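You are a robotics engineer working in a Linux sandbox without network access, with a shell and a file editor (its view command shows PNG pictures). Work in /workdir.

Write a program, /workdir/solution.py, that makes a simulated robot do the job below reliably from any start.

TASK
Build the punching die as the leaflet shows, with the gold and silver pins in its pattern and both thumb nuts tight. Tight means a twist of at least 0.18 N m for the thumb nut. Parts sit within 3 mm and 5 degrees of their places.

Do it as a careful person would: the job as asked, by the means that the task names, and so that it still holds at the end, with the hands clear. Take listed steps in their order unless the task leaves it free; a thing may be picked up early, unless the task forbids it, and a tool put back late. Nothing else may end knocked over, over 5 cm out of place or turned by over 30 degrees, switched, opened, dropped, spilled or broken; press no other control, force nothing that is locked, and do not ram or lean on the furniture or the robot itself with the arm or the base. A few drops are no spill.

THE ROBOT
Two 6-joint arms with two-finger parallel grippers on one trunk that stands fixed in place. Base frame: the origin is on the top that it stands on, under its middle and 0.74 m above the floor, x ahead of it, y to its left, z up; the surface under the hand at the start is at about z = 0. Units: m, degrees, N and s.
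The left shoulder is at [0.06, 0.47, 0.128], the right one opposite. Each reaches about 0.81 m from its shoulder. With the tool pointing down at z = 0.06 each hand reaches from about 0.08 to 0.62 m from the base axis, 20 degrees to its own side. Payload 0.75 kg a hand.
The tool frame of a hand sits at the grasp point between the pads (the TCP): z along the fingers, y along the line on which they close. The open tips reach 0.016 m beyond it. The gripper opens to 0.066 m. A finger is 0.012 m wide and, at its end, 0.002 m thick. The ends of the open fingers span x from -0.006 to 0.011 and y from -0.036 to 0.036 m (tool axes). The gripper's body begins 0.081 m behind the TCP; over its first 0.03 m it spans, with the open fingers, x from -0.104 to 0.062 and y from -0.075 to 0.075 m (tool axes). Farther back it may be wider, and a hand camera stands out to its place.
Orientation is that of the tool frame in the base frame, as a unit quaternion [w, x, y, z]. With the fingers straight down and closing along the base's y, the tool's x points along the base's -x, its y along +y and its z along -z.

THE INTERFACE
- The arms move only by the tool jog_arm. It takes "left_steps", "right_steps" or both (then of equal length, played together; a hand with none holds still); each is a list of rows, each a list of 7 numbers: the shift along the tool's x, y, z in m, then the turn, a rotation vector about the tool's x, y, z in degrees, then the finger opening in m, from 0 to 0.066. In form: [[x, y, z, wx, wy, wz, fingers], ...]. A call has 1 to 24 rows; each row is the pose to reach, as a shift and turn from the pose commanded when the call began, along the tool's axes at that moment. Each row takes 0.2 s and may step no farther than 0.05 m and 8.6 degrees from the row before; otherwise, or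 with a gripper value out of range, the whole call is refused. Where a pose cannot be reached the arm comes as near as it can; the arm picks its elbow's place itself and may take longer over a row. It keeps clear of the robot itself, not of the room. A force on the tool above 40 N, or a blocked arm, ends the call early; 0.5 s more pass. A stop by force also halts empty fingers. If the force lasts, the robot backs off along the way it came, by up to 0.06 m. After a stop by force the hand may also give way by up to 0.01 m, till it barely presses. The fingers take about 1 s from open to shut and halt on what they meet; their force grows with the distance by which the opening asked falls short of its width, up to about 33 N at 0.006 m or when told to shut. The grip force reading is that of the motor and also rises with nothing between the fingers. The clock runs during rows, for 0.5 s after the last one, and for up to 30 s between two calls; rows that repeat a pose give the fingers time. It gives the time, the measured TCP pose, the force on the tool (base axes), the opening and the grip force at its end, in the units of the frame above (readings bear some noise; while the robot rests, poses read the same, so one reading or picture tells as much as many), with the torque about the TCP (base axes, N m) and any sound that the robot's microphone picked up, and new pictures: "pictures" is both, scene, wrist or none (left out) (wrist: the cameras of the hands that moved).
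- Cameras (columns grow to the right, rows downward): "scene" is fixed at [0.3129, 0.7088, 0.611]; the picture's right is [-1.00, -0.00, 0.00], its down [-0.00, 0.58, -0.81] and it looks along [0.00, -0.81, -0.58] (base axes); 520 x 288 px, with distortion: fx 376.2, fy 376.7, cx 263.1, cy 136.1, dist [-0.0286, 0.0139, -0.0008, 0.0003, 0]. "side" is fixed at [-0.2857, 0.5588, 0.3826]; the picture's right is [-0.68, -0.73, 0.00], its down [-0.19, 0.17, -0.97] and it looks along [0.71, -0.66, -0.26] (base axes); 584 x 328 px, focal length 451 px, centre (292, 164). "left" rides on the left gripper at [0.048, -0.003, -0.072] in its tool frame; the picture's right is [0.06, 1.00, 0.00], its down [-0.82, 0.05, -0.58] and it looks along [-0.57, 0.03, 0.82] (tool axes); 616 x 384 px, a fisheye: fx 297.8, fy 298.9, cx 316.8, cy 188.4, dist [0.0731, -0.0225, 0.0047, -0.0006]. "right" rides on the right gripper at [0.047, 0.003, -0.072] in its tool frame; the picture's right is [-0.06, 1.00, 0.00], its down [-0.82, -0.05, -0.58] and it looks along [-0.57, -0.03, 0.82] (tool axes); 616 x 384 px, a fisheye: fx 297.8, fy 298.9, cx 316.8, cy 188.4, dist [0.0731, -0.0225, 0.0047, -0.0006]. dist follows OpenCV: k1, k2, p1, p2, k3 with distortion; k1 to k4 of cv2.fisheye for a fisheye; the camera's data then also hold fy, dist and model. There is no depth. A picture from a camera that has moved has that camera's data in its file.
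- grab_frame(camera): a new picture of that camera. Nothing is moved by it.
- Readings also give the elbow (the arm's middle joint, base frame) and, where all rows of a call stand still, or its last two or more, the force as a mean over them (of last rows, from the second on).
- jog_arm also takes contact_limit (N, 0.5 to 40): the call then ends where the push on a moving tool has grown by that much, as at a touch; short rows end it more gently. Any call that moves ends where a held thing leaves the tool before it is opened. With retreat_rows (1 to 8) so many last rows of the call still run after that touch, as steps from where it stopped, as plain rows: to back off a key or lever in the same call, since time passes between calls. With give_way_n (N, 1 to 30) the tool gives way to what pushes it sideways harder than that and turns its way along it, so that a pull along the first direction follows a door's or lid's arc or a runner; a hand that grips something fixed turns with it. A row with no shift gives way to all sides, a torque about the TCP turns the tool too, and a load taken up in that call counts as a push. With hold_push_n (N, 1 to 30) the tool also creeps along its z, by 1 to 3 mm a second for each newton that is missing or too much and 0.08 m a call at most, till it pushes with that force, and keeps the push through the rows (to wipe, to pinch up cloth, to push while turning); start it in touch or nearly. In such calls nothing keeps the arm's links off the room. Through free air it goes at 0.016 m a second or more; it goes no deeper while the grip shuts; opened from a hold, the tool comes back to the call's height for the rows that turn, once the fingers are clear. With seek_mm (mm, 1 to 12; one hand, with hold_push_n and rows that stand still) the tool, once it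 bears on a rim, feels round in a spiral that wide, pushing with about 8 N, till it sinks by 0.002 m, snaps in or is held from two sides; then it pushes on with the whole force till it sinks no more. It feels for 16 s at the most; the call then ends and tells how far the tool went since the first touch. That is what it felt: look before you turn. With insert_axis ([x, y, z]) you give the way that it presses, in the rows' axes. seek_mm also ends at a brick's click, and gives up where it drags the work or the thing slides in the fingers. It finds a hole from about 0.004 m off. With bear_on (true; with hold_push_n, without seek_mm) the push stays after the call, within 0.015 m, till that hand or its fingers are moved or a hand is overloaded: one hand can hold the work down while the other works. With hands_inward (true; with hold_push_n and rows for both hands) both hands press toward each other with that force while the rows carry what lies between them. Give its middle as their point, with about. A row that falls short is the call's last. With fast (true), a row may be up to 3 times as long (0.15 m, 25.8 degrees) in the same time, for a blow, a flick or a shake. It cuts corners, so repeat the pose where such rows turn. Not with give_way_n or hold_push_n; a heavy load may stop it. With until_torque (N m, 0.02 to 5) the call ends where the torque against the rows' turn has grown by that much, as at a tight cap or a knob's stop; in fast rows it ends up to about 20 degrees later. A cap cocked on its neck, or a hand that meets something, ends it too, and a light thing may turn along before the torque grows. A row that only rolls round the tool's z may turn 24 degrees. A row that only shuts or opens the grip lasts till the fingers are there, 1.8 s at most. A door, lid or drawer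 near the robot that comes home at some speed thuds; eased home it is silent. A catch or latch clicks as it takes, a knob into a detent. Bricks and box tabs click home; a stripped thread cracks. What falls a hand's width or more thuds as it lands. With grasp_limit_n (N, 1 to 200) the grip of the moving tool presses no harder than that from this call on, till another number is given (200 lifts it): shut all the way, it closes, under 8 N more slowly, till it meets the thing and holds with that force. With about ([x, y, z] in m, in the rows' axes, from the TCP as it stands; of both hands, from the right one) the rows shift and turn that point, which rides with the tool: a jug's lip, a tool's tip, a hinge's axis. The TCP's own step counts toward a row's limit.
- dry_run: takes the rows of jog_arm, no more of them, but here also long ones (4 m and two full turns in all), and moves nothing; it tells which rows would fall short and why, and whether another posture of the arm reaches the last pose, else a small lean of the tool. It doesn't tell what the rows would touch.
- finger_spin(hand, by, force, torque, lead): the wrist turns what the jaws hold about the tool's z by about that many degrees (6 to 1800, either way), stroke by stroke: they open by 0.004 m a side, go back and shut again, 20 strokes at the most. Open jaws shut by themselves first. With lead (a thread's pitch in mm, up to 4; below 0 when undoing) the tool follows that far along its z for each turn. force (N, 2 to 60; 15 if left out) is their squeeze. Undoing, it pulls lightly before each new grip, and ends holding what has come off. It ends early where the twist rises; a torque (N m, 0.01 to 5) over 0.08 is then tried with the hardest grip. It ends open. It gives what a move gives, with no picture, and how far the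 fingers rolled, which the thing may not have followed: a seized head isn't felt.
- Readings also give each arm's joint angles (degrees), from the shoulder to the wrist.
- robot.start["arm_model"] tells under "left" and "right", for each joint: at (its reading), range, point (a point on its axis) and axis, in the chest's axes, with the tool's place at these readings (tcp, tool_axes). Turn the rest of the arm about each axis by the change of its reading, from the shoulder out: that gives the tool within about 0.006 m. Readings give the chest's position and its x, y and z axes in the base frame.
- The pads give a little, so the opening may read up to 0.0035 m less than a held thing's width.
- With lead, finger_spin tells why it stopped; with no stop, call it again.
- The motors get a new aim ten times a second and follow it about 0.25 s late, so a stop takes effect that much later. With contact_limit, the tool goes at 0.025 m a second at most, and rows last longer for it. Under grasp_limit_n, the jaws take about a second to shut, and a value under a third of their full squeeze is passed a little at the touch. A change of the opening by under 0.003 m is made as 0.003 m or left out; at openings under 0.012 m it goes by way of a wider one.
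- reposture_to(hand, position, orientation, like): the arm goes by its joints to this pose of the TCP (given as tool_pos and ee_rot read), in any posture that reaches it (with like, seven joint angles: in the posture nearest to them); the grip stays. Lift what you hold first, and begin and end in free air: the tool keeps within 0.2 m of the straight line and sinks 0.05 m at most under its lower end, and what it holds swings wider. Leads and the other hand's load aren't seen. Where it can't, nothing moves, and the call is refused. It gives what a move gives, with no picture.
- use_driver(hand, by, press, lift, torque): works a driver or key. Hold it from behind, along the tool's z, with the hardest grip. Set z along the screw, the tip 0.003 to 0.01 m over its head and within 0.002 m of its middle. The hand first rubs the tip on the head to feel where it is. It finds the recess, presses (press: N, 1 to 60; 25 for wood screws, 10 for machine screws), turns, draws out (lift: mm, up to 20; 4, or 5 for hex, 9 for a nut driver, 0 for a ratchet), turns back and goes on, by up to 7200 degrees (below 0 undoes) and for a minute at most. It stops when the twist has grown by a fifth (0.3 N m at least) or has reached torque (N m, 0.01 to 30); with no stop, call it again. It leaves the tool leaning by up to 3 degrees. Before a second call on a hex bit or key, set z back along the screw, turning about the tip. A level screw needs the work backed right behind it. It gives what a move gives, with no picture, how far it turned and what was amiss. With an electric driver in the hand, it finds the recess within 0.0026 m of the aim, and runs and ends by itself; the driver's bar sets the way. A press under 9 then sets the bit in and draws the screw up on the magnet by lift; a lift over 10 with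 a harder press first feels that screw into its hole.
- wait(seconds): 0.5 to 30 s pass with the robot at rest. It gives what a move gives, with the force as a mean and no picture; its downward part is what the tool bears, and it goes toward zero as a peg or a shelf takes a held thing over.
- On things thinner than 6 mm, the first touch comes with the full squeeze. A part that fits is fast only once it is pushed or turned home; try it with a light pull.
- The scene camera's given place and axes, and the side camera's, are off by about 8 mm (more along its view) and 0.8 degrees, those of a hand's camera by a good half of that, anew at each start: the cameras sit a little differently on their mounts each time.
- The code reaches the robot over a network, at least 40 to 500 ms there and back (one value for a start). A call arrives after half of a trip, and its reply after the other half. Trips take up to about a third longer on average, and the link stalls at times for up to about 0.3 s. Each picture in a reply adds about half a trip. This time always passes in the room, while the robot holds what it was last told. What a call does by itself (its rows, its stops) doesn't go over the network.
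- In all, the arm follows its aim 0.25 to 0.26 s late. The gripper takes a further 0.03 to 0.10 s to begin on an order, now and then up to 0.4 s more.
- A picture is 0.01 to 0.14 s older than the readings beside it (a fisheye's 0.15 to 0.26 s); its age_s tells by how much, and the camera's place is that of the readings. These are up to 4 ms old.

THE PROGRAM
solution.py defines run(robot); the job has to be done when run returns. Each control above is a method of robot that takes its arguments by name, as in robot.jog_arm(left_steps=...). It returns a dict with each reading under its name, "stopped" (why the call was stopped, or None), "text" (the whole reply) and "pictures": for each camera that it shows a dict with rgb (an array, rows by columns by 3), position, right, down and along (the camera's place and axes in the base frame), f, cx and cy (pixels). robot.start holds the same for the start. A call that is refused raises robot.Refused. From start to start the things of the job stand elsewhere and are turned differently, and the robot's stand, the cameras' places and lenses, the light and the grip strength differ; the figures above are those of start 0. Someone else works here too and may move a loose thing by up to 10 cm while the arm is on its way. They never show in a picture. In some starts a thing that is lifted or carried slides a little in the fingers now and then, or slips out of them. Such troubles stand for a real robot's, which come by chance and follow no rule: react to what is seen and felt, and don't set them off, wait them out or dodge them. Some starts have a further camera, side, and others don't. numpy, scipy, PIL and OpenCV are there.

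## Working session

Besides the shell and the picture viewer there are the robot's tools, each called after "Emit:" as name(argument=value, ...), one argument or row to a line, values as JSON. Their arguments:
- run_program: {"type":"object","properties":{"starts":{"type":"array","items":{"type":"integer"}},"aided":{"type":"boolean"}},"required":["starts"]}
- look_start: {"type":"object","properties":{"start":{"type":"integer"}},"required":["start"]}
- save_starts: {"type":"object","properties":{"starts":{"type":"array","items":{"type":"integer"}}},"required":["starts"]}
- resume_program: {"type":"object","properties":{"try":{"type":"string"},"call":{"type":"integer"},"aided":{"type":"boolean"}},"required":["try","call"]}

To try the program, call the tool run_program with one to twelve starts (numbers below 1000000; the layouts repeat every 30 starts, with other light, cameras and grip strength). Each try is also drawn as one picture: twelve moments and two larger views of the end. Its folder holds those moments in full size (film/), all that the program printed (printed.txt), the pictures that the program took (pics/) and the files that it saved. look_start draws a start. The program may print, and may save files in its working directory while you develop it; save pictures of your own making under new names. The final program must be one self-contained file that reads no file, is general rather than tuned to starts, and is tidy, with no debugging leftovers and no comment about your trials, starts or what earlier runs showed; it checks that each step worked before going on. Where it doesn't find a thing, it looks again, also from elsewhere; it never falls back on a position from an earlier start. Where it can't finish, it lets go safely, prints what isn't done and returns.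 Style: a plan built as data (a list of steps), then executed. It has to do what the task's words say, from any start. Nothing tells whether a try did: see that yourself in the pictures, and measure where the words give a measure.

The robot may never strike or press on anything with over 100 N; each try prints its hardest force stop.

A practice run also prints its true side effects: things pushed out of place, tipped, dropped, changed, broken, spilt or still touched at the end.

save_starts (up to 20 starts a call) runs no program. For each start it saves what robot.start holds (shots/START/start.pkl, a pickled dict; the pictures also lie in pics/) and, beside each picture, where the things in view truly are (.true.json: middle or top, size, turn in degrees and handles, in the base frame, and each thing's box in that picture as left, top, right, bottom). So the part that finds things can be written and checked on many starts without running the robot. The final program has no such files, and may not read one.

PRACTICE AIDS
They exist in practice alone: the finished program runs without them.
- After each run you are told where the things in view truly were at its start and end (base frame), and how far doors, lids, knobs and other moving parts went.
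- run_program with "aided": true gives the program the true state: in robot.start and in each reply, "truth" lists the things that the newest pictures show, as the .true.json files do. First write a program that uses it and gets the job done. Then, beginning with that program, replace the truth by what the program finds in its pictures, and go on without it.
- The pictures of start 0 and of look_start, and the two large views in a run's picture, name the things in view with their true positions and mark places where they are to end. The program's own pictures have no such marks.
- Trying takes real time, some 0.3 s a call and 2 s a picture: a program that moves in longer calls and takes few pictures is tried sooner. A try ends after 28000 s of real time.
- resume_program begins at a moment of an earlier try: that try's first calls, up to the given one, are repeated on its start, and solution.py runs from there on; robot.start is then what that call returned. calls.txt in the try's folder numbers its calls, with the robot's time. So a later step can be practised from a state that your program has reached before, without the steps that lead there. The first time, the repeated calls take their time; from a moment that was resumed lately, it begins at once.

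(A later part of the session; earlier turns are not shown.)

```bash
cd /workdir && wc -l src/*.py && cat src/a_geom.py src/b_shape.py
```

```text
  112 src/a_geom.py
  223 src/b_shape.py
  233 src/c_map.py
   56 src/d_kit.py
  223 src/e_arm.py
  392 src/f_job.py
   79 src/z_dev.py
 1318 total
"""Build the punching die of the leaflet with two soft arms and their hand cameras.

Lengths are in mm and angles in degrees; only the calls to the robot use metres.
A pose is a 4 x 4 matrix, a twist is a small shift followed by a rotation vector.
"""
import re

import cv2
import numpy as np
from scipy.spatial.transform import Rotation

DEG = np.pi / 180


class Trouble(Exception):
    """A step cannot be finished."""


# ---------------------------------------------------------------- poses

def pose(place=(0, 0, 0), axes=np.eye(3)):
    T = np.eye(4)
    T[:3, :3], T[:3, 3] = axes, place
    return T


def twist(x):
    return pose(x[:3], cv2.Rodrigues(np.asarray(x[3:], float) * DEG)[0])


def untwist(T):
    return np.r_[T[:3, 3], Rotation.from_matrix(T[:3, :3]).as_rotvec(degrees=True)]


def shift(x=0, y=0, z=0):
    return pose((x, y, z))


def turn(x=0, y=0, z=0):
    return twist((0, 0, 0, x, y, z))


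def flat(x, y, z, yaw=0):
    return twist((x, y, z, 0, 0, yaw))


def yaw_of(T):
    return np.arctan2(T[1, 0], T[0, 0]) / DEG


def lean_of(T):
    return np.arccos(np.clip(T[2, 2], -1, 1)) / DEG


def inverse(T):
    return pose(-T[:3, :3].T @ T[:3, 3], T[:3, :3].T)


def carry(T, points):
    return np.asarray(points, float) @ T[:3, :3].T + T[:3, 3]


def adjoint(T):
    """Matrix that takes a twist of frame T to the same motion in T's parent frame."""
    A = np.zeros((6, 6))
    A[:3, :3] = A[3:, 3:] = T[:3, :3]
    A[:3, 3:] = np.cross(T[:3, 3], T[:3, :3].T).T * DEG
    return A


def between(start, end, part):
    axes = (start @ twist(untwist(inverse(start) @ end) * part))[:3, :3]
    return pose(start[:3, 3] + (end[:3, 3] - start[:3, 3]) * part, axes)


DOWN = turn(y=180)


# ---------------------------------------------------------------- the arm's links

UPPER_ARM, FOREARM, WRIST_TO_TOOL = np.array([59.55, 0, 300]), 300, 200
LINKS = ((shift(), 2), (shift(), 1), (shift(*UPPER_ARM) @ turn(y=-90), 1),
         (shift(x=FOREARM), 0), (shift(), 1), (shift(), 0))
FLANGE = shift(x=WRIST_TO_TOOL) @ turn(y=90)
JOINT_RANGE = np.array([[-170, -100, 18, -170, 8, -168], [170, 68, 172, 170, 122, 168]])


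def chain(shoulder, angles):
    """The tool's pose, and the twist that each joint gives it per degree."""
    T, twists = shift(*shoulder), []
    for (link, axis), angle in zip(LINKS, angles):
        T = T @ link @ turn(*np.eye(3)[axis] * angle)
        twists.append(np.r_[np.cross(T[:3, 3], T[:3, axis]) * DEG, T[:3, axis]])
    return T @ FLANGE, np.array(twists).T


def joint_angles(shoulder, T):
    """Angles, elbow up, that put the tool at T; None beyond the arm's length."""
    wrist = T[:3, 3] - T[:3, 2] * WRIST_TO_TOOL - shoulder
    upper, span = np.linalg.norm(UPPER_ARM), np.linalg.norm(wrist)
    if not 100 < span < upper + FOREARM:
        return None
    bend = np.arccos((span ** 2 - upper ** 2 - FOREARM ** 2) / (2 * upper * FOREARM)) / DEG
    rise = np.arccos((span ** 2 + upper ** 2 - FOREARM ** 2) / (2 * upper * span)) / DEG
    crank = np.arctan2(UPPER_ARM[0], UPPER_ARM[2]) / DEG
    yaw = np.arctan2(wrist[1], wrist[0]) / DEG
    lift = np.arccos(wrist[2] / span) / DEG - rise - crank
    forearm = turn(z=yaw) @ turn(y=lift + bend + crank - 90)
    rest = (inverse(forearm) @ T @ inverse(FLANGE))[:3, :3]
    return np.r_[yaw, lift, bend + crank, Rotation.from_matrix(rest).as_euler('XYX', degrees=True)]


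# ---------------------------------------------------------------- shapes

class Shape:
    """Points along the edges of a body.

    boxes are (length, width, bottom, top), cylinders (x, y, radius, bottom, top) and
    their chamfers at the bottom and the top,
    holes and rims (x, y, radius, height); a hole is darker than the face around it.
    lines are (start, end, count) and show from all sides.
    """

    def __init__(self, boxes=(), cylinders=(), holes=(), rims=(), lines=()):
        self.boxes = np.array([[[-a / 2, -b / 2, c], [a / 2, b / 2, d]] for a, b, c, d in boxes])
        self.cylinders, unit, rows, flanks = [], np.eye(3), [], []

        def add(points, step, face, other_face, dark=0):
            columns = [np.broadcast_to(v, points.shape) for v in (points, step, face, other_face)]
            rows.append(np.c_[(*columns, np.full(len(points), dark))])

        def line(start, end, count, face, other_face):
            step = np.subtract(end, start) / count
            add(start + step * (np.arange(count)[:, None] + 0.5), step, face, other_face)

        def circle(x, y, radius, z):
            count = int(np.clip(radius * 3.5, 16, 40))
            angle = np.arange(count) * 2 * np.pi / count
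            out = np.c_[np.cos(angle), np.sin(angle), np.zeros(count)]
            return out * radius + (x, y, z), np.cross(unit[2], out) * radius * angle[1], out

        for box in self.boxes:
            for i, j, k in ((0, 1, 2), (1, 2, 0), (2, 0, 1)):
                for u, v in ((0, 0), (0, 1), (1, 0), (1, 1)):
                    start = unit[j] * box[u, j] + unit[k] * box[v, k]
                    line(start + unit[i] * box[0, i], start + unit[i] * box[1, i],
                         int(max(3, (box[1, i] - box[0, i]) / 4)),
                         unit[j] * (2 * u - 1), unit[k] * (2 * v - 1))
        for x, y, radius, bottom, top, *chamfers in cylinders:
            for z, way, chamfer in zip((bottom, top), (-1, 1), chamfers):
                points, step, out = circle(x, y, radius, z - way * chamfer)
                add(points, step, out, way * unit[2] + out * (chamfer > 0))
                if chamfer:
                    points, step, out = circle(x, y, radius - chamfer, z)
                    add(points, step, way * unit[2], way * unit[2] + out)
            bottom, top = bottom + chamfers[0], top - chamfers[1]
            self.cylinders.append((x, y, radius, bottom, top))
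            count = int(max(3, (top - bottom) / 1.5))
            step = (top - bottom) / count
            flanks += [(x, y, radius, bottom + step * (i + 0.5), step, side)
                       for i in range(count) for side in (-1, 1)]
        for dark, circles in enumerate((rims, holes)):
            for ring in circles:
                add(*circle(*ring)[:2], unit[2], unit[2], dark)
        for start, end, count in lines:
            line(start, end, count, unit[2], -unit[2])
        self.rows, self.flanks = np.vstack(rows), np.array(flanks).reshape(-1, 6)

    def outline(self, eye):
        """Edge points that face the eye, the step to the next point, and which lie on a hole."""
        sight = eye - self.rows[:, :3]
        facing = np.maximum((sight * self.rows[:, 6:9]).sum(1), (sight * self.rows[:, 9:12]).sum(1))
        rows = self.rows[facing > 0.18 * np.linalg.norm(sight, axis=1)]
        x, y, radius, z, step, side = self.flanks.T
        reach = np.hypot(eye[0] - x, eye[1] - y) + 1e-9
        angle = np.arctan2(eye[1] - y, eye[0] - x) + side * np.arccos(np.minimum(radius / reach, 1))
        flanks = np.c_[x + radius * np.cos(angle), y + radius * np.sin(angle), z]
        return (np.vstack([rows[:, :3], flanks]), np.vstack([rows[:, 3:6], np.outer(step, (0, 0, 1))]),
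                np.r_[rows[:, 12], 0 * z] > 0)

    def hides(self, points, eye, skin=0.15):
        """Which points cannot be seen from the eye because of this shape."""
        way, hidden = eye - points, np.zeros(len(points), bool)
        way[np.abs(way) < 1e-6] = 1e-6
        for low, high in self.boxes:
            a, b = (low + skin - points) / way, (high - skin - points) / way
            enter, leave = np.minimum(a, b).max(1), np.maximum(a, b).min(1)
            hidden |= (leave > np.maximum(enter, 0)) & (enter < 1)
        for x, y, radius, bottom, top in self.cylinders:
            off, square = points[:, :2] - (x, y), (way[:, :2] ** 2).sum(1)
            middle = -(off * way[:, :2]).sum(1) / square
            half = np.sqrt(np.maximum(middle ** 2 - ((off ** 2).sum(1) - (radius - skin) ** 2) / square, 0))
            a, b = (bottom + skin - points[:, 2]) / way[:, 2], (top - skin - points[:, 2]) / way[:, 2]
            enter = np.maximum(middle - half, np.minimum(a, b))
            leave = np.minimum(middle + half, np.maximum(a, b))
            hidden |= (leave > np.maximum(enter, 0)) & (enter < 1)
        return hidden

    def distance(self, points):
        """How far the nearest of the points is from this shape; below zero inside it."""
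        gaps = [np.maximum(low - points, points - high) for low, high in self.boxes]
        gaps += [np.c_[np.hypot(*(points[:, :2] - (x, y)).T) - radius,
                       np.maximum(bottom - points[:, 2], points[:, 2] - top)]
                 for x, y, radius, bottom, top in self.cylinders]
        return min((np.linalg.norm(np.maximum(g, 0), axis=1) + np.minimum(g.max(1), 0)).min() for g in gaps)


# Corners of the finger on the +y side in the tool frame, y counted from its pad.
FINGER_TIP = np.array([3.6, 0, 16])
FINGER = FINGER_TIP + np.array([[-25.17, 5.49, -56], [-4.87, -0.1, 0], [4.87, -0.05, 0],
                                [4.87, 2.22, 0], [16.61, 26.78, -58]])


def finger_corners(opening):
    return [(FINGER + (0, opening / 2, 0)) * (1, side, 1) for side in (-1, 1)]


def gripper_points(opening):
    """Points over the fingers, the camera and the underside of the gripper, in the tool frame."""
    up, a, b, side = (v.ravel() for v in np.meshgrid((0, 6, 14, 24, 36, 50, 62, 76, 90), (0, 0.5, 1),
                                                     (0, 0.33, 0.67, 1), (-1, 1)))
    thickness = np.interp(up, (0, 55, 62), (2.2, 26, 42))
    fingers = np.c_[-4.9 - 0.36 * up + a * (9.8 + 0.56 * up), side * (opening / 2 + b * thickness), -up]
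    camera = [(x, y, -84) for x in (30, 44, 58) for y in (-21, -7, 7, 21)]
    body = [(x, y, -97) for x in np.linspace(-108, 58, 12) for y in np.linspace(-75, 75, 11)]
    return np.vstack([fingers, camera, body]) + FINGER_TIP


def finger_shape(opening):
    lines = []
    for far, tip_far, tip_near, tip_outer, near in finger_corners(opening):
        for a, b, start, end, count in ((tip_outer, near, 0.03, 0.75, 40), (tip_far, far, 0.06, 0.75, 40),
                                        (tip_near, tip_far, 0.15, 0.85, 10)):
            lines.append((a + (b - a) * start, a + (b - a) * end, count))
    return Shape(lines=lines)


# ---------------------------------------------------------------- pictures

class View:
    """One picture of a hand's fisheye camera; free marks what the fingers leave in sight."""

    def __init__(self, picture, camera):
        self.image = picture['rgb'].astype(np.float32)
        self.height, self.width = self.image.shape[:2]
        self.focal = np.array([picture['f'], picture['fy']])
        self.centre = np.array([picture['cx'], picture['cy']])
        self.lens = np.r_[np.array(picture['dist'])[::-1], 1]
        self.camera, self.free, self.layers = camera, np.ones((self.height, self.width), bool), {}

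    def project(self, points):
        """Pixels of points given in the camera's frame."""
        off = np.hypot(points[..., 0], points[..., 1]) + 1e-9
        angle = np.arctan2(off, points[..., 2])
        bent = angle * np.polyval(self.lens, np.minimum(angle, 1.5) ** 2)
        return points[..., :2] * (bent / off)[..., None] * self.focal + self.centre

    def pixels(self, points):
        return self.project(carry(inverse(self.camera.pose()), points))

    def shows(self, pixels, behind_fingers=True):
        u, v = np.moveaxis(np.round(pixels).astype(int), -1, 0)
        inside = (u > 3) & (u < self.width - 4) & (v > 3) & (v < self.height - 4)
        return inside & self.free[v * inside, u * inside] if behind_fingers else inside

    def sample(self, pixels, image=None, smooth=cv2.INTER_LINEAR):
        return cv2.remap(self.image if image is None else image, pixels.astype(np.float32), None,
                         smooth, borderMode=cv2.BORDER_REPLICATE)

    def mask_fingers(self, opening):
        mask = np.zeros(self.free.shape, np.uint8)
        for side, corners in zip((-1, 1), finger_corners(opening)):
            corners[0] += (corners[0] - corners[1]) * 0.18
            corners[4] += (corners[3] - corners[4]) * 0.09
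            rim = np.vstack([np.linspace(a, b, 8) for a, b in zip(corners, corners[1:])])
            rim = self.project(carry(inverse(self.camera.offset), rim))
            out = rim[-1, 0] + side * 900
            rim = np.vstack([rim, (out, rim[-1, 1] - 40), (out, 900), (rim[0, 0], 900)])
            cv2.fillPoly(mask, [np.round(rim).astype(np.int32)], 1)
        self.free = cv2.dilate(mask, np.ones((7, 7), np.uint8)) == 0

    def edge_layers(self, blur):
        """Strength of edges in eight directions, spread over blur pixels."""
        if not self.layers:
            smooth = cv2.GaussianBlur(self.image, (0, 0), 0.8)
            gx, gy = (cv2.Sobel(smooth, -1, i, 1 - i, scale=1 / 8) for i in (1, 0))
            xx, xy, yy = (gx * gx).mean(2), (gx * gy).mean(2), (gy * gy).mean(2)
            self.layers[0] = []
            for angle in np.arange(8) * np.pi / 8:
                c, s = np.cos(angle), np.sin(angle)
                across = np.maximum(c * c * xx + 2 * c * s * xy + s * s * yy, 0)
                edge = np.maximum(np.sqrt(across) - 1.5 * np.sqrt(np.maximum(xx + yy - across, 0)) - 0.4, 0)
                self.layers[0].append((edge / (edge + 2.5)).astype(np.float32))
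        if blur not in self.layers:
            disc = cv2.getStructuringElement(cv2.MORPH_ELLIPSE, (blur // 2 * 2 + 1,) * 2)
            layers = [cv2.GaussianBlur(cv2.dilate(e, disc), (0, 0), 0.6 * blur) for e in self.layers[0]]
            self.layers[blur] = np.pad(layers, ((0, 0), (1, 1), (1, 1)), constant_values=0.15)
        return self.layers[blur]

    def search(self, marks, motion, blurs, count=2500):
        """The x, in standard deviations, for which marks moved by motion @ x lie best on edges."""
        chance, size = np.random.default_rng(0), motion.shape[2]
        mean, spread = np.zeros(size), np.eye(size)
        layer = np.round(np.arctan2(marks.normal[:, 1], marks.normal[:, 0]) / (np.pi / 8)).astype(np.int32) % 8
        motion, start = motion.astype(np.float32), marks.pixel.astype(np.float32) + 1.5
        weight = (marks.weight / marks.weight.sum()).astype(np.float32)
        for blur in blurs:
            layers = self.edge_layers(blur)
            trials = (mean + chance.standard_normal((count, size)) @ spread.T).astype(np.float32)
            trials[0] = mean
            u, v = (np.clip(trials @ motion[:, i].T + start[:, i], 0, limit + 1).astype(np.int32)
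                    for i, limit in enumerate((self.width, self.height)))
            score = layers.ravel()[(layer * (self.height + 2) + v) * (self.width + 2) + u] @ weight
            best = trials[np.argsort(0.002 * (trials ** 2).sum(1) - score)[:count // 40]]
            mean = (best[0] + best[:8].mean(0)) / 2
            spread = np.linalg.cholesky((best - mean).T @ (best - mean) * 1.2 / len(best)
                                        + 0.03 * spread @ spread.T + 1e-8 * np.eye(size))
        return best[0].astype(float)

    def nearest_edges(self, marks, reach):
        """Distance along each mark's normal to the best edge within reach, and that edge's strength."""
        steps = np.arange(-reach - 1.5, reach + 1.6, 0.5)
        across = marks.pixel[:, None] + marks.normal[:, None] * steps[:, None]
        along = (marks.normal[:, ::-1] * (1, -1) * np.where(marks.dark, 0.5, 1)[:, None])[:, None]
        colour = sum(self.sample(across + along * i, smooth=cv2.INTER_CUBIC) for i in (-1, 0, 1)) / 3
        slope = (colour[:, 4:] - colour[:, :-4] + colour[:, 3:-1] - colour[:, 1:-3]) / 3
        slope = np.where(marks.dark[:, None], slope.mean(2), np.sqrt((slope ** 2).mean(2)))
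        before, here, after, steps = slope[:, :-2], slope[:, 1:-1], slope[:, 2:], steps[3:-3]
        peaks = np.where((here >= before) & (here > after) & (here > 1), here, 0)
        best = np.arange(len(peaks)), (np.sqrt(peaks) * np.exp(-1.4 * (steps / reach) ** 2)).argmax(1)
        curve = np.minimum(before[best] - 2 * here[best] + after[best], -1e-6)
        fine = np.clip(0.25 * (before[best] - after[best]) / curve, -0.5, 0.5)
        return steps[best[1]] + fine, peaks[best]
```

```bash
cd /workdir && cat src/c_map.py src/d_kit.py
```

```text
# ---------------------------------------------------------------- the map

class Frame:
    """A pose relative to a base frame (None is the table), with six uncertain numbers."""

    def __init__(self, world, base, offset):
        self.base, self.offset, self.index = base, offset, world.enrol(self)

    def pose(self):
        return self.offset if self.base is None else self.base.pose() @ self.offset

    def nudge(self, x):
        self.offset = self.offset @ twist(x)

    def sway(self):
        """Twist, in the table's frame, per unit of each of the six numbers."""
        return adjoint(self.pose())

    def rides_on(self, other):
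        return self is other or (self.base is not None and self.base.rides_on(other))


class Joints(Frame):
    """An arm's tool; its six numbers are the errors of the joint readings."""

    def __init__(self, world, shoulder):
        super().__init__(world, None, np.zeros(6))
        self.shoulder, self.angles = np.array(shoulder, float), np.zeros(6)

    def pose(self):
        return chain(self.shoulder, self.angles + self.offset)[0]

    def nudge(self, x):
        self.offset = self.offset + x

    def sway(self):
        return chain(self.shoulder, self.angles + self.offset)[1]


class Thing(Frame):
    """A body of some kind, with its origin under its middle."""

    def __init__(self, world, kind, base=None, offset=shift()):
        super().__init__(world, base, offset)
        self.kind, self.known = kind, False
        world.things.append(self)


class Marks:
    """The edge points of some things that a view should show, and how the map moves them."""

    def __init__(self, world, view, things):
        camera, hand = view.camera.pose(), view.camera.base
        to_camera, camera_sway, found = inverse(camera), world.sway(view.camera), []
        blockers = [(t.kind.shape, inverse(t.pose())) for t in world.things if t.known or t in things]
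        for number, thing in enumerate(things):
            T = thing.pose()
            points, steps, dark = thing.kind.shape.outline(carry(inverse(T), camera[:3, 3]))
            points, steps = carry(T, points), steps @ T[:3, :3].T
            seen = np.flatnonzero(view.shows(view.pixels(points), not thing.rides_on(hand)))
            for shape, to_shape in blockers:
                seen = seen[~shape.hides(carry(to_shape, points[seen]), carry(to_shape, camera[:3, 3]))]
            points, steps = points[seen], steps[seen]
            pixel = view.project(carry(to_camera, points))
            by_shift = np.stack([view.project(carry(to_camera, points + axis * 0.01)) - pixel
                                 for axis in np.eye(3)], 2) * 100
            by_twist = np.concatenate([by_shift, np.cross(points[:, None], by_shift) * DEG], 2)
            found.append((pixel, np.einsum('nij,nj->ni', by_shift, steps), dark[seen],
                          by_twist @ (world.sway(thing) - camera_sway), np.full(len(seen), number)))
        self.pixel, step, self.dark, self.motion, self.owner = (np.concatenate(c) for c in zip(*found))
        length = np.linalg.norm(step, axis=1) + 1e-9
        self.normal = step[:, ::-1] * (-1, 1) / length[:, None]
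        self.weight = np.minimum(length / 3, 1) * np.where(self.dark, 2, 1)

    def thin(self, count):
        keep = slice(None, None, len(self.pixel) // count + 1)
        for name, values in vars(self).items():
            setattr(self, name, values[keep])
        return self


class World:
    """Where everything is and how well that is known: a Kalman filter fed with edges."""

    def __init__(self):
        self.frames, self.things, self.doubt = [], [], np.zeros((0, 0))

    def enrol(self, frame):
        self.frames.append(frame)
        self.doubt = np.pad(self.doubt, (0, 6))
        return slice(len(self.doubt) - 6, len(self.doubt))

    def sway(self, frame):
        sway = np.zeros((6, len(self.doubt)))
        while frame is not None:
            sway[:, frame.index], frame = frame.sway(), frame.base
        return sway

    def nudge(self, x):
        for frame in self.frames:
            if x[frame.index].any():
                frame.nudge(x[frame.index])

    def save(self):
        return [(f.base, f.offset) for f in self.frames], self.doubt.copy()

    def restore(self, saved):
        for frame, (base, offset) in zip(self.frames, saved[0]):
            frame.base, frame.offset = base, offset
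        self.doubt = saved[1].copy()

    def fade(self, frame, keep):
        self.doubt[frame.index] *= keep
        self.doubt[:, frame.index] *= keep

    def loosen(self, frame, sigmas, about=None):
        """Add doubt about a frame, given along its own axes or those of the pose about."""
        A = np.eye(6) if about is None else adjoint(inverse(frame.pose()) @ about)
        self.doubt[frame.index, frame.index] += A @ np.diag(np.square(sigmas)) @ A.T

    def put(self, thing, base, T, sigmas, about=None):
        """Say that a thing is at T and from now on moves with base."""
        thing.base, thing.offset, thing.known = base, T if base is None else inverse(base.pose()) @ T, True
        self.fade(thing, 0)
        self.loosen(thing, sigmas, about)

    def root(self):
        values, vectors = np.linalg.eigh(self.doubt)
        return vectors[:, values > 1e-9] * np.sqrt(values[values > 1e-9])

    def anchor(self, view, thing, sigma):
        """Take it that a thing shows within sigma pixels of where the map has it."""
        motion = Marks(self, view, [thing]).motion
        rows = motion.reshape(-1, len(self.doubt)) @ (root := self.root())
        certainty = np.eye(root.shape[1]) + rows.T @ rows * 2 / (max(len(motion), 1) * sigma ** 2)
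        self.doubt = root @ np.linalg.solve(certainty, root.T)

    def fit(self, view, things):
        """Move the map so that the things lie on the view's edges; give the share of each that does."""
        root = self.root()
        total = np.zeros(root.shape[1])
        for scale in (1.2, 0.25):
            marks = Marks(self, view, things).thin(450)
            if len(marks.pixel) < 12:
                return np.zeros(len(things))
            motion = marks.motion @ root * scale
            _, sizes, ways = np.linalg.svd(motion.reshape(-1, len(total)), full_matrices=False)
            sizes /= np.sqrt(len(motion))
            if sizes[0] > 1:
                ways = ways[sizes > 0.4][:10]
                blurs = [b for b in (16, 12, 8, 8, 4, 4, 2, 2) if b <= max(sizes[0] * 0.7, 2)]
                step = view.search(marks, motion @ ways.T, blurs) @ ways * scale
                self.nudge(root @ step)
                total += step
        for reach in (4, 3, 2, 2):
            marks = Marks(self, view, things)
            if len(marks.pixel) < 12:
                return np.zeros(len(things))
            miss, strength = view.nearest_edges(marks, reach)
            rows, step = np.einsum('ni,nij->nj', marks.normal, marks.motion) @ root, 0 * total
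            for _ in range(3):
                left = miss - rows @ step
                weight = marks.weight * np.minimum(strength / 10, 1) / (1 + (left * 2.5 / reach) ** 2) ** 2
                certainty = np.eye(len(total)) + rows.T @ (rows * weight[:, None])
                step = np.linalg.solve(certainty, rows.T @ (weight * miss) - total)
            self.nudge(root @ step)
            total += step
        self.doubt = root @ np.linalg.solve(certainty, root.T)
        hit = (np.abs(miss - rows @ step) < 0.9) * np.clip(strength / 2 - 0.5, 0, 1) * marks.weight
        self.last = marks, hit, total  #D
        hits, full = (np.bincount(marks.owner * 2 + marks.dark, w, 2 * len(things)).reshape(-1, 2)
                      for w in (hit, marks.weight))
        return np.minimum(hits[:, 0] / (full[:, 0] + 2), (hits[:, 1] + 8) / (full[:, 1] + 8) + 0.1)


# ---------------------------------------------------------------- finding things by colour

# Log ratios red : green and blue : green, counted from those of the table; glare makes them paler.
HUES = {'table': [(0, 0)], 'grey': [(0.14, 0.15)], 'wood': [(0.4, -0.18), (0.24, -0.05)],
        'blue': [(-0.22, 0.55), (-0.05, 0.4)], 'red': [(1.1, 0.1)]}
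CELL = 2
CELLS = np.moveaxis(np.mgrid[60:640:CELL, -580:500:CELL], 0, -1)


def colour_map(view, height):
    """For each colour, how much each cell of the work area has it (-1 to 1; 0 where unseen)."""
    pixels = view.pixels(np.dstack([CELLS, np.full(CELLS.shape[:2], height)]))
    eye = view.camera.pose()[:3, 3]
    seen = view.shows(pixels) & (np.linalg.norm(CELLS - eye[:2], axis=2) < 1.2 * eye[2])
    if seen.sum() < 100:
        return None
    red, green, blue = np.moveaxis(np.log(view.sample(pixels, cv2.blur(view.image, (2, 2))) + 6), -1, 0)
    tone, clipped = np.dstack([red - green, blue - green]), np.log(261) - green[..., None]
    greenness = -tone[seen].sum(1)
    table = np.median(tone[seen][greenness >= np.median(greenness)], 0)

    def likeness(hue):
        lost = np.maximum(table + hue - clipped, 0)
        return 1 / (((table + hue - lost - tone) ** 2 + 0.1 * lost ** 2).sum(2) + 0.002) ** 2

    like = {name: sum(map(likeness, hues)) for name, hues in HUES.items()}
    total = sum(like.values())
    share = {name: value / total for name, value in like.items()}
    bare = share['table'] * seen
    brightness = green - cv2.blur(green * bare, (61, 61)) / (cv2.blur(bare, (61, 61)) + 1e-6)
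    share['black'] = (1 - share['wood'] - share['blue'] - bare / 2) * np.clip(0.4 - brightness * 3, 0, 1)
    share['light'] = np.clip(share['grey'] * 2, 0, 1) * np.clip(0.6 + brightness * 3, 0, 1)
    return {name: ((2 * value - 1) * seen).astype(np.float32) for name, value in share.items()}


def candidates(view, kind, height, count):
    """Poses at which a patch of the kind's size and colour lies in the view, best first."""
    colours = colour_map(view, height + kind.height)
    if colours is None:
        return []
    half = int(kind.length / 2 + 14) // CELL + 4
    x, y = (np.indices((2 * half + 1,) * 2) - half) * CELL
    yaws, scores = np.arange(-90, 90, 3 if kind.length > 50 else 180), []
    for yaw in yaws * DEG:
        along, across = x * np.cos(yaw) + y * np.sin(yaw), y * np.cos(yaw) - x * np.sin(yaw)
        outside = np.maximum(np.abs(along) - kind.length / 2, np.abs(across) - kind.width / 2)
        inner, border = outside < 0, (outside > 2) & (outside < 14)
        pattern = (inner / inner.sum() - border / border.sum()).astype(np.float32)
        scores.append(cv2.filter2D(colours[kind.colour], -1, pattern, borderType=cv2.BORDER_CONSTANT))
    best, best_yaw, poses = np.max(scores, 0), yaws[np.argmax(scores, 0)], []
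    while len(poses) < count and best.max() > 0.5:
        cell = np.unravel_index(best.argmax(), best.shape)
        poses.append(flat(*CELLS[cell], height, best_yaw[cell]))
        taken = carry(inverse(poses[-1]), np.dstack([CELLS, 0 * best]))
        best[(np.abs(taken[..., :2]) < (kind.length * 0.7, kind.width * 0.7)).all(2)] = 0
    return poses


# ---------------------------------------------------------------- the kit

class Kind:
    """Shape, outer size and colour of a kind of thing; tips is how high over its foot it is gripped."""

    def __init__(self, name, shape, size, colour, tips=0):
        self.name, self.shape, self.colour, self.tips = name, shape, colour, tips
        self.length, self.width, self.height = size
        self.round = self.length == self.width
        self.play = 0.6 if self.width < 15 else 1 if self.round else 1.8

    def fits(self, opening):
        """Whether shut fingers that read this opening can be holding such a thing."""
        return abs(opening - self.width + 1) < 3


POSTS = {'left': 121.9, 'right': -121.9}          # along the die, whose x points to the robot's left
POST_TOP, PITCH = 92, 1.25
PIN_HOLES = (3.5 - np.arange(8)) * 25.4
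RACK_HOLES = (3.5 - np.arange(8)) * 36


def ring_kind(name, radius, bore, height, chamfer, colour, tips, hub=0):
    shape = Shape(cylinders=[(0, 0, radius, hub, height, chamfer, chamfer)], rims=[(0, 0, bore, height - chamfer)])
    return Kind(name, shape, (2 * radius, 2 * radius, height), colour, tips)


def bar_kind(name, width, height, post_hole, pin_hole, colour, tips):
    holes = [(x, 0, post_hole, height) for x in POSTS.values()]
    holes += [(x, 0, pin_hole, height) for x in PIN_HOLES if pin_hole]
    shape = Shape([(273.8, width, 0, height)], **{'rims' if colour == 'black' else 'holes': holes})
    return Kind(name, shape, (273.8, width, height), colour, tips)


def pin_kind(name, length, colour):
    shape = Shape(cylinders=[(0, 0, 3, 0, length - 10, 0.6, 0), (0, 0, 6.4, length - 10, length, 0, 0.6)])
    return Kind(name, shape, (12.8, 12.8, length), colour, length - 8)


DIE = Kind('die', Shape([(283.8, 72, 0, 18)], [(x, 0, 4, 18, POST_TOP, 0, 1) for x in POSTS.values()],
                        [(x, 0, 3.1, 18) for x in PIN_HOLES]), (284, 72, 18), 'grey')
TRAY = Kind('tray', Shape([(168, 108, 0, 10)]), (168, 108, 10), 'wood')
RACK = Kind('rack', Shape([(290, 48, 0, 6), (290, 32, 6, 30)]), (290, 48, 15), 'wood')
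GUIDE_BAR = bar_kind('guide bar', 30, 14, 4.3, 3.3, 'light', 3)
PIN_CARRIER = bar_kind('pin carrier', 26, 8, 4.2, 3.1, 'black', 1)
PRESSURE_BAR = bar_kind('pressure bar', 24, 8, 4.5, 0, 'blue', 1)
SPACER = ring_kind('spacer', 12.55, 4.6, 5, 0.65, 'wood', 0.6)
BUFFER = ring_kind('buffer', 10.55, 4.55, 20, 1, 'red', 9)
NUT = ring_kind('thumb nut', 13.8, 4.2, 14, 0, 'black', 5, hub=4.3)
GOLD_PIN, SILVER_PIN = pin_kind('gold pin', 51, 'wood'), pin_kind('silver pin', 47, 'grey')
BARS, PINS = (GUIDE_BAR, PIN_CARRIER, PRESSURE_BAR), (GOLD_PIN, SILVER_PIN)
RAIL_TOP, RACK_FLOOR = 12, 6
ON_TRAY = [(kind, shift(x, y, z)) for kind, x, z in ((SPACER, -60, 18), (BUFFER, 0, 10), (NUT, 60, 10))
           for y in (30, -30)]
```

```bash
cd /workdir && cat src/e_arm.py
```

```text
# ---------------------------------------------------------------- the arms

CAMERA_MOUNTS = {'left': (47.4, -2.9, -71.9, -28.11, -26.41, 83.63),
                 'right': (47.6, 2.8, -71.9, -26.88, -28.55, 90.2)}
JOINT_SCATTER = np.array([0.08, 0.12, 0.18, 0.1, 0.16, 0.14])
SHOULDER = np.eye(6)[1]
OPEN = 66
MAST = 186                     # the robot lets no hand nearer than this to its own axis


class Arm:
    """An arm with friction in its joints: each joint is told to go a lead beyond where it shall stop."""

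    def __init__(self, robot, world, name):
        self.robot, self.world, self.name = robot, world, name
        self.side = 1 if name == 'left' else -1
        self.joints = Joints(world, (60, 470 * self.side, 128))
        self.hand = Frame(world, self.joints, shift())
        self.camera = Frame(world, self.hand, twist(CAMERA_MOUNTS[name]))
        world.loosen(self.camera, (3, 3, 5, 0.4, 0.4, 0.4))
        self.leads = np.array([[-0.14, -2.45, -0.8, -0.18, -0.25, -0.15], [0.14, -0.1, 0.15, 0.18, 0.25, 0.25]])
        self.read(robot.start)
        strays = self.effect(self.hand.pose()[:3, 3]) / np.array([[6], [6], [3]])
        certainty = np.diag(np.array([1.5, 1.3, 1.3, 2.5, 2, 2]) ** -2) + strays.T @ strays
        world.doubt[self.joints.index, self.joints.index] = np.linalg.inv(certainty)
        self.told, self.grip = self.joints.angles.copy(), OPEN
        self.in_step, self.last_look = False, None

    def read(self, reply):
        """Take in a reply; the tool's pose refines the coarse joint readings."""
        axes = Rotation.from_quat(np.roll(reply[self.name + '_ee_rot'], -1)).as_matrix()
        tool = pose(np.array(reply[self.name + '_tool_pos']) * 1000, axes)
        angles = np.delete(reply[self.name + '_joint angles'], 2) * (-self.side, 1, 1, -self.side, 1, -self.side)
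        T, twists = chain(self.joints.shoulder, angles)
        effect, miss = adjoint(inverse(T)) @ twists, untwist(inverse(T) @ tool)
        self.joints.angles = angles + np.linalg.solve(effect.T @ effect + 2 * np.eye(6), effect.T @ miss)
        self.opening = reply[self.name + '_grip_width'] * 1000
        if np.abs(miss).max() > 3: log('BAD READ', miss)  #D
        return reply

    def angles_for(self, T):
        """Joint readings at which the hand truly is at T; None if it cannot get there."""
        angles = joint_angles(self.joints.shoulder, T @ inverse(self.hand.offset))
        if angles is not None and np.hypot(*carry(T, [(0, 0, 0), (0, 0, -WRIST_TO_TOOL)]).T[:2]).min() > MAST:
            angles -= self.joints.offset
            if ((angles > JOINT_RANGE[0]) & (angles < JOINT_RANGE[1])).all():
                return angles
        return None

    def reach(self, T):
        angles = self.angles_for(T)
        if angles is None:
            raise Trouble(f'a place is beyond the reach of the {self.name} arm')
        return angles

    def get_in_step(self):
        """Give an absolute order, so that later relative rows start from a known pose."""
        self.told = self.joints.angles + self.leads.mean(0)
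        T = chain(self.joints.shoulder, self.told)[0]
        x, y, z, w = Rotation.from_matrix(T[:3, :3]).as_quat().tolist()
        self.read(self.robot.reposture_to(hand=self.name, position=(T[:3, 3] / 1000).tolist(),
                                          orientation=[w, x, y, z]))
        self.in_step = True

    def play(self, orders, **options):
        """Send joint orders as rows."""
        rows, before = [], self.told
        for order in orders:
            move = untwist(inverse(chain(self.joints.shoulder, before)[0]) @ chain(self.joints.shoulder, order)[0])
            count = int(max(np.linalg.norm(move[:3]) / 45, np.linalg.norm(move[3:]) / 8)) + 1
            rows.extend(np.linspace(before, order, count + 1)[1:])
            before = order
        for first in range(0, len(rows), 24):
            batch, origin = rows[first:first + 24], inverse(chain(self.joints.shoulder, self.told)[0])
            moves = [untwist(origin @ chain(self.joints.shoulder, row)[0]) for row in batch]
            steps = [[*(m[:3] / 1000).tolist(), *m[3:].tolist(), float(self.grip) / 1000] for m in moves]
            before = self.joints.angles  #D
            reply = self.read(self.robot.jog_arm(**{self.name + '_steps': steps}, pictures='none', **options))
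            self.told = batch[-1]
            MOVES.append(dict(hand=self.name, before=before, rows=batch, after=self.joints.angles, grip=self.grip, w=self.opening, call=self.robot.count, t=reply['time_s'], F=reply[self.name + '_ft_force'], held=[t.kind.name for t in self.world.things if t.base is self.hand]))  #D
            if reply['stopped'] or 'out of reach' in reply['text']:
                log('STOP', reply['stopped'])  #D
                self.told, self.in_step = self.joints.angles.copy(), False
                raise Trouble(f'the {self.name} arm stopped early ({reply["stopped"] or "out of reach"})')

    def follow(self, path, free=True):
        """Run along a list of joint angles; in free air, learn the leads from where that ends."""
        at, way, orders = self.joints.angles, np.zeros(6), []
        for angles in path:
            moves = np.abs(angles - at) > 0.03
            way, at = np.where(moves, np.sign(angles - at), way), np.where(moves, angles, at)
            orders.append(at + self.leads.mean(0) + way * np.ptp(self.leads, axis=0) / 2)
        self.play(orders + orders[-1:])
        MOVES[-1].update(way=way, goal=at, free=free, leads=self.leads.copy())  #D
        if free and self.in_step:
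            lesson = np.clip(at - self.joints.angles, -0.6, 0.6) * 0.3
            self.leads += [lesson * (way < 0), lesson * (way > 0)]

    def straight(self, start, end, pace):
        """Joint angles along a straight line, about pace mm apart and closer toward its end."""
        move = untwist(inverse(start) @ end)
        count = int(max(np.linalg.norm(move[:3]) / pace, np.linalg.norm(move[3:]) / 6) * 1.3) + 1
        return [self.reach(between(start, end, part)) for part in eased(count)]

    def slide(self, goal, pace=10, free=True):
        self.follow(self.straight(self.hand.pose(), goal, pace), free)

    def raised(self, T, level):
        """T lifted to a level, and drawn toward the shoulder as far as the reach demands."""
        T = shift(z=max(level - T[2, 3], 0)) @ T
        inward = np.append((self.joints.shoulder - T[:3, 3])[:2], 0)
        for part in np.arange(0, 0.5, 0.01):
            angles = self.angles_for(shift(*inward * part) @ T)
            if angles is not None and angles[2] > JOINT_RANGE[0, 2] + 10:
                return shift(*inward * part) @ T
        raise Trouble(f'the {self.name} arm cannot get over the work')

    def travel(self, goal, level):
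        """Up to a level, across by the joints, and down to the goal."""
        start = self.hand.pose()
        up, over = self.raised(start, level), self.raised(goal, level)
        path = self.straight(start, up, 20) if up[2, 3] > start[2, 3] + 2 else []
        a, b = self.angles_for(up), self.angles_for(over)
        count = int(max(np.linalg.norm((up - over)[:3, 3]) / 25, np.abs(b - a).max() / 7) * 1.3) + 1
        path += [a + (b - a) * part for part in eased(count)]
        if over[2, 3] > goal[2, 3]:
            path += self.straight(over, goal, 20)
        self.follow(path)
        if not self.in_step:
            self.get_in_step()

    def effect(self, point):
        """How a point that rides with the hand moves per degree of each joint."""
        twists = self.joints.sway()
        return twists[:3] + np.cross(twists[3:].T, point).T * DEG

    def hover(self, goal, height):
        """The pose from which a dip by that height leads to the goal."""
        arm_length = np.linalg.norm((goal[:3, 3] - self.joints.shoulder)[:2])
        angles = self.reach(goal) + self.joints.offset - SHOULDER * height / arm_length / DEG
        return chain(self.joints.shoulder, angles)[0] @ self.hand.offset

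    def aim(self, goal, points, within, height, tries):
        """Hover so that a dip takes points that ride with the hand to their places at the goal.

        The joints move in small jumps, so only those are moved that are worth their scatter.
        """
        places = carry(goal, points)
        weights = np.r_[np.ones(places.size) / np.sqrt(len(places)), np.multiply((0.6, 0.6, 0.1), within)]
        for _ in range(tries):
            now = self.hand.pose()
            at, slant = carry(now, points), goal[:3, :3] @ untwist(inverse(now) @ goal)[3:]
            effect = np.vstack([*map(self.effect, at), self.joints.sway()[3:]])
            miss = np.r_[(places - at).ravel(), slant]
            fall, above = -effect[2:-3:3].mean(0), -miss[2:-3:3].mean()
            miss -= effect[:, 1] * above / fall[1]
            effect -= np.outer(effect[:, 1], fall / fall[1])
            log('  aim', miss, above)  #D
            miss[2:-3:3] *= 0.3; effect[2:-3:3] *= 0.3
            miss, effect = miss * weights, effect * weights[:, None]
            if np.linalg.norm(miss[:-3]) < within and np.linalg.norm(miss) < 1.5 * within and above > height - 2:
                return
            scatter, best = ((effect * JOINT_SCATTER) ** 2).sum(0) * 0.3, (np.inf, None)
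            for used in np.indices((2, 1, 2, 2, 2, 2)).reshape(6, -1).T:
                step = np.linalg.solve((effect * used).T @ (effect * used) + 0.02 * np.eye(6), used * (miss @ effect))
                best = min(best, (((miss - effect @ step) ** 2).sum() + scatter @ used, step), key=lambda b: b[0])
            step = best[1]
            if not -1.5 < above - fall @ step - height < 3:
                step[1] = (above - fall @ step - height) / fall[1]
            log('     step', step)  #D
            self.follow([self.joints.angles + step])

    def dip(self, depth, slack=0.7, push=4):
        """Lower the hand by the shoulder alone: the other joints stay stuck, so it does not stray.

        Gives what is left of the depth; a hand that is held up is told to go push mm farther.
        """
        start, fall = self.joints.angles, -self.effect(self.hand.pose()[:3, 3])[2]
        order = start + self.leads.mean(0) + SHOULDER * np.ptp(self.leads, axis=0) / 2
        told = np.linspace(0, depth - 2, int(abs(depth) / 3) + 2)[1:]
        while True:
            self.play([order + SHOULDER * part / fall[1] for part in (*told, told[-1])])
            left = depth - (self.joints.angles - start) @ fall
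            log('  dip', depth, 'told', told[-1], 'left', left)  #D
            if left < slack or told[-1] >= depth + push:
                return left
            told = [min(told[-1] + max(left, 1), depth + push)]

    def set_grip(self, opening, **options):
        self.grip = opening
        self.play([self.joints.angles + self.leads.mean(0)] * 2, **options)

    def spin(self, degrees, torque):
        """Turn a nut down; give how far the fingers rolled and whether the twist was reached."""
        reply = self.read(self.robot.finger_spin(hand=self.name, by=float(degrees), torque=torque, lead=PITCH))
        self.told, self.in_step, self.grip = self.joints.angles.copy(), False, OPEN
        rolled = re.search(r'fingers rolled: (-?[\d.]+)', reply['text'])
        log('spin keys', [k for k in reply if not k.startswith(('left', 'right'))], reply[self.name + '_moment'])  #D
        return float(rolled[1]) if rolled else 0, 'twist' in (reply['stopped'] or '')

    def view(self):
        """Take a picture. The hand's unexplained error is partly new wherever it has moved."""
        still = {self.name + '_steps': [[0, 0, 0, 0, 0, 0, float(self.grip) / 1000]]}
        picture = self.read(self.robot.jog_arm(**still, pictures='wrist'))['pictures'][self.name]
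        now, keep = self.hand.pose(), 0
        if self.last_look is not None:
            move = untwist(inverse(self.last_look) @ now)
            keep = 0.98 * np.exp(-np.linalg.norm(move[:3]) / 400 - np.linalg.norm(move[3:]) / 150)
        self.hand.offset, self.last_look = twist(untwist(self.hand.offset) * keep), now
        self.world.fade(self.hand, keep)
        self.world.loosen(self.hand, np.sqrt(1 - keep ** 2) * np.array([1, 1, 1, 0.25, 0.25, 0.25]))
        view = View(picture, self.camera)
        view.mask_fingers(self.opening)
        view.call = self.robot.count; view.opening = self.opening  #D
        return view


def eased(count):
    """Parts of a way, with a soft start and stop."""
    parts = np.arange(1, count + 1) / count
    return parts - np.sin(2 * np.pi * parts) / (4 * np.pi)
```

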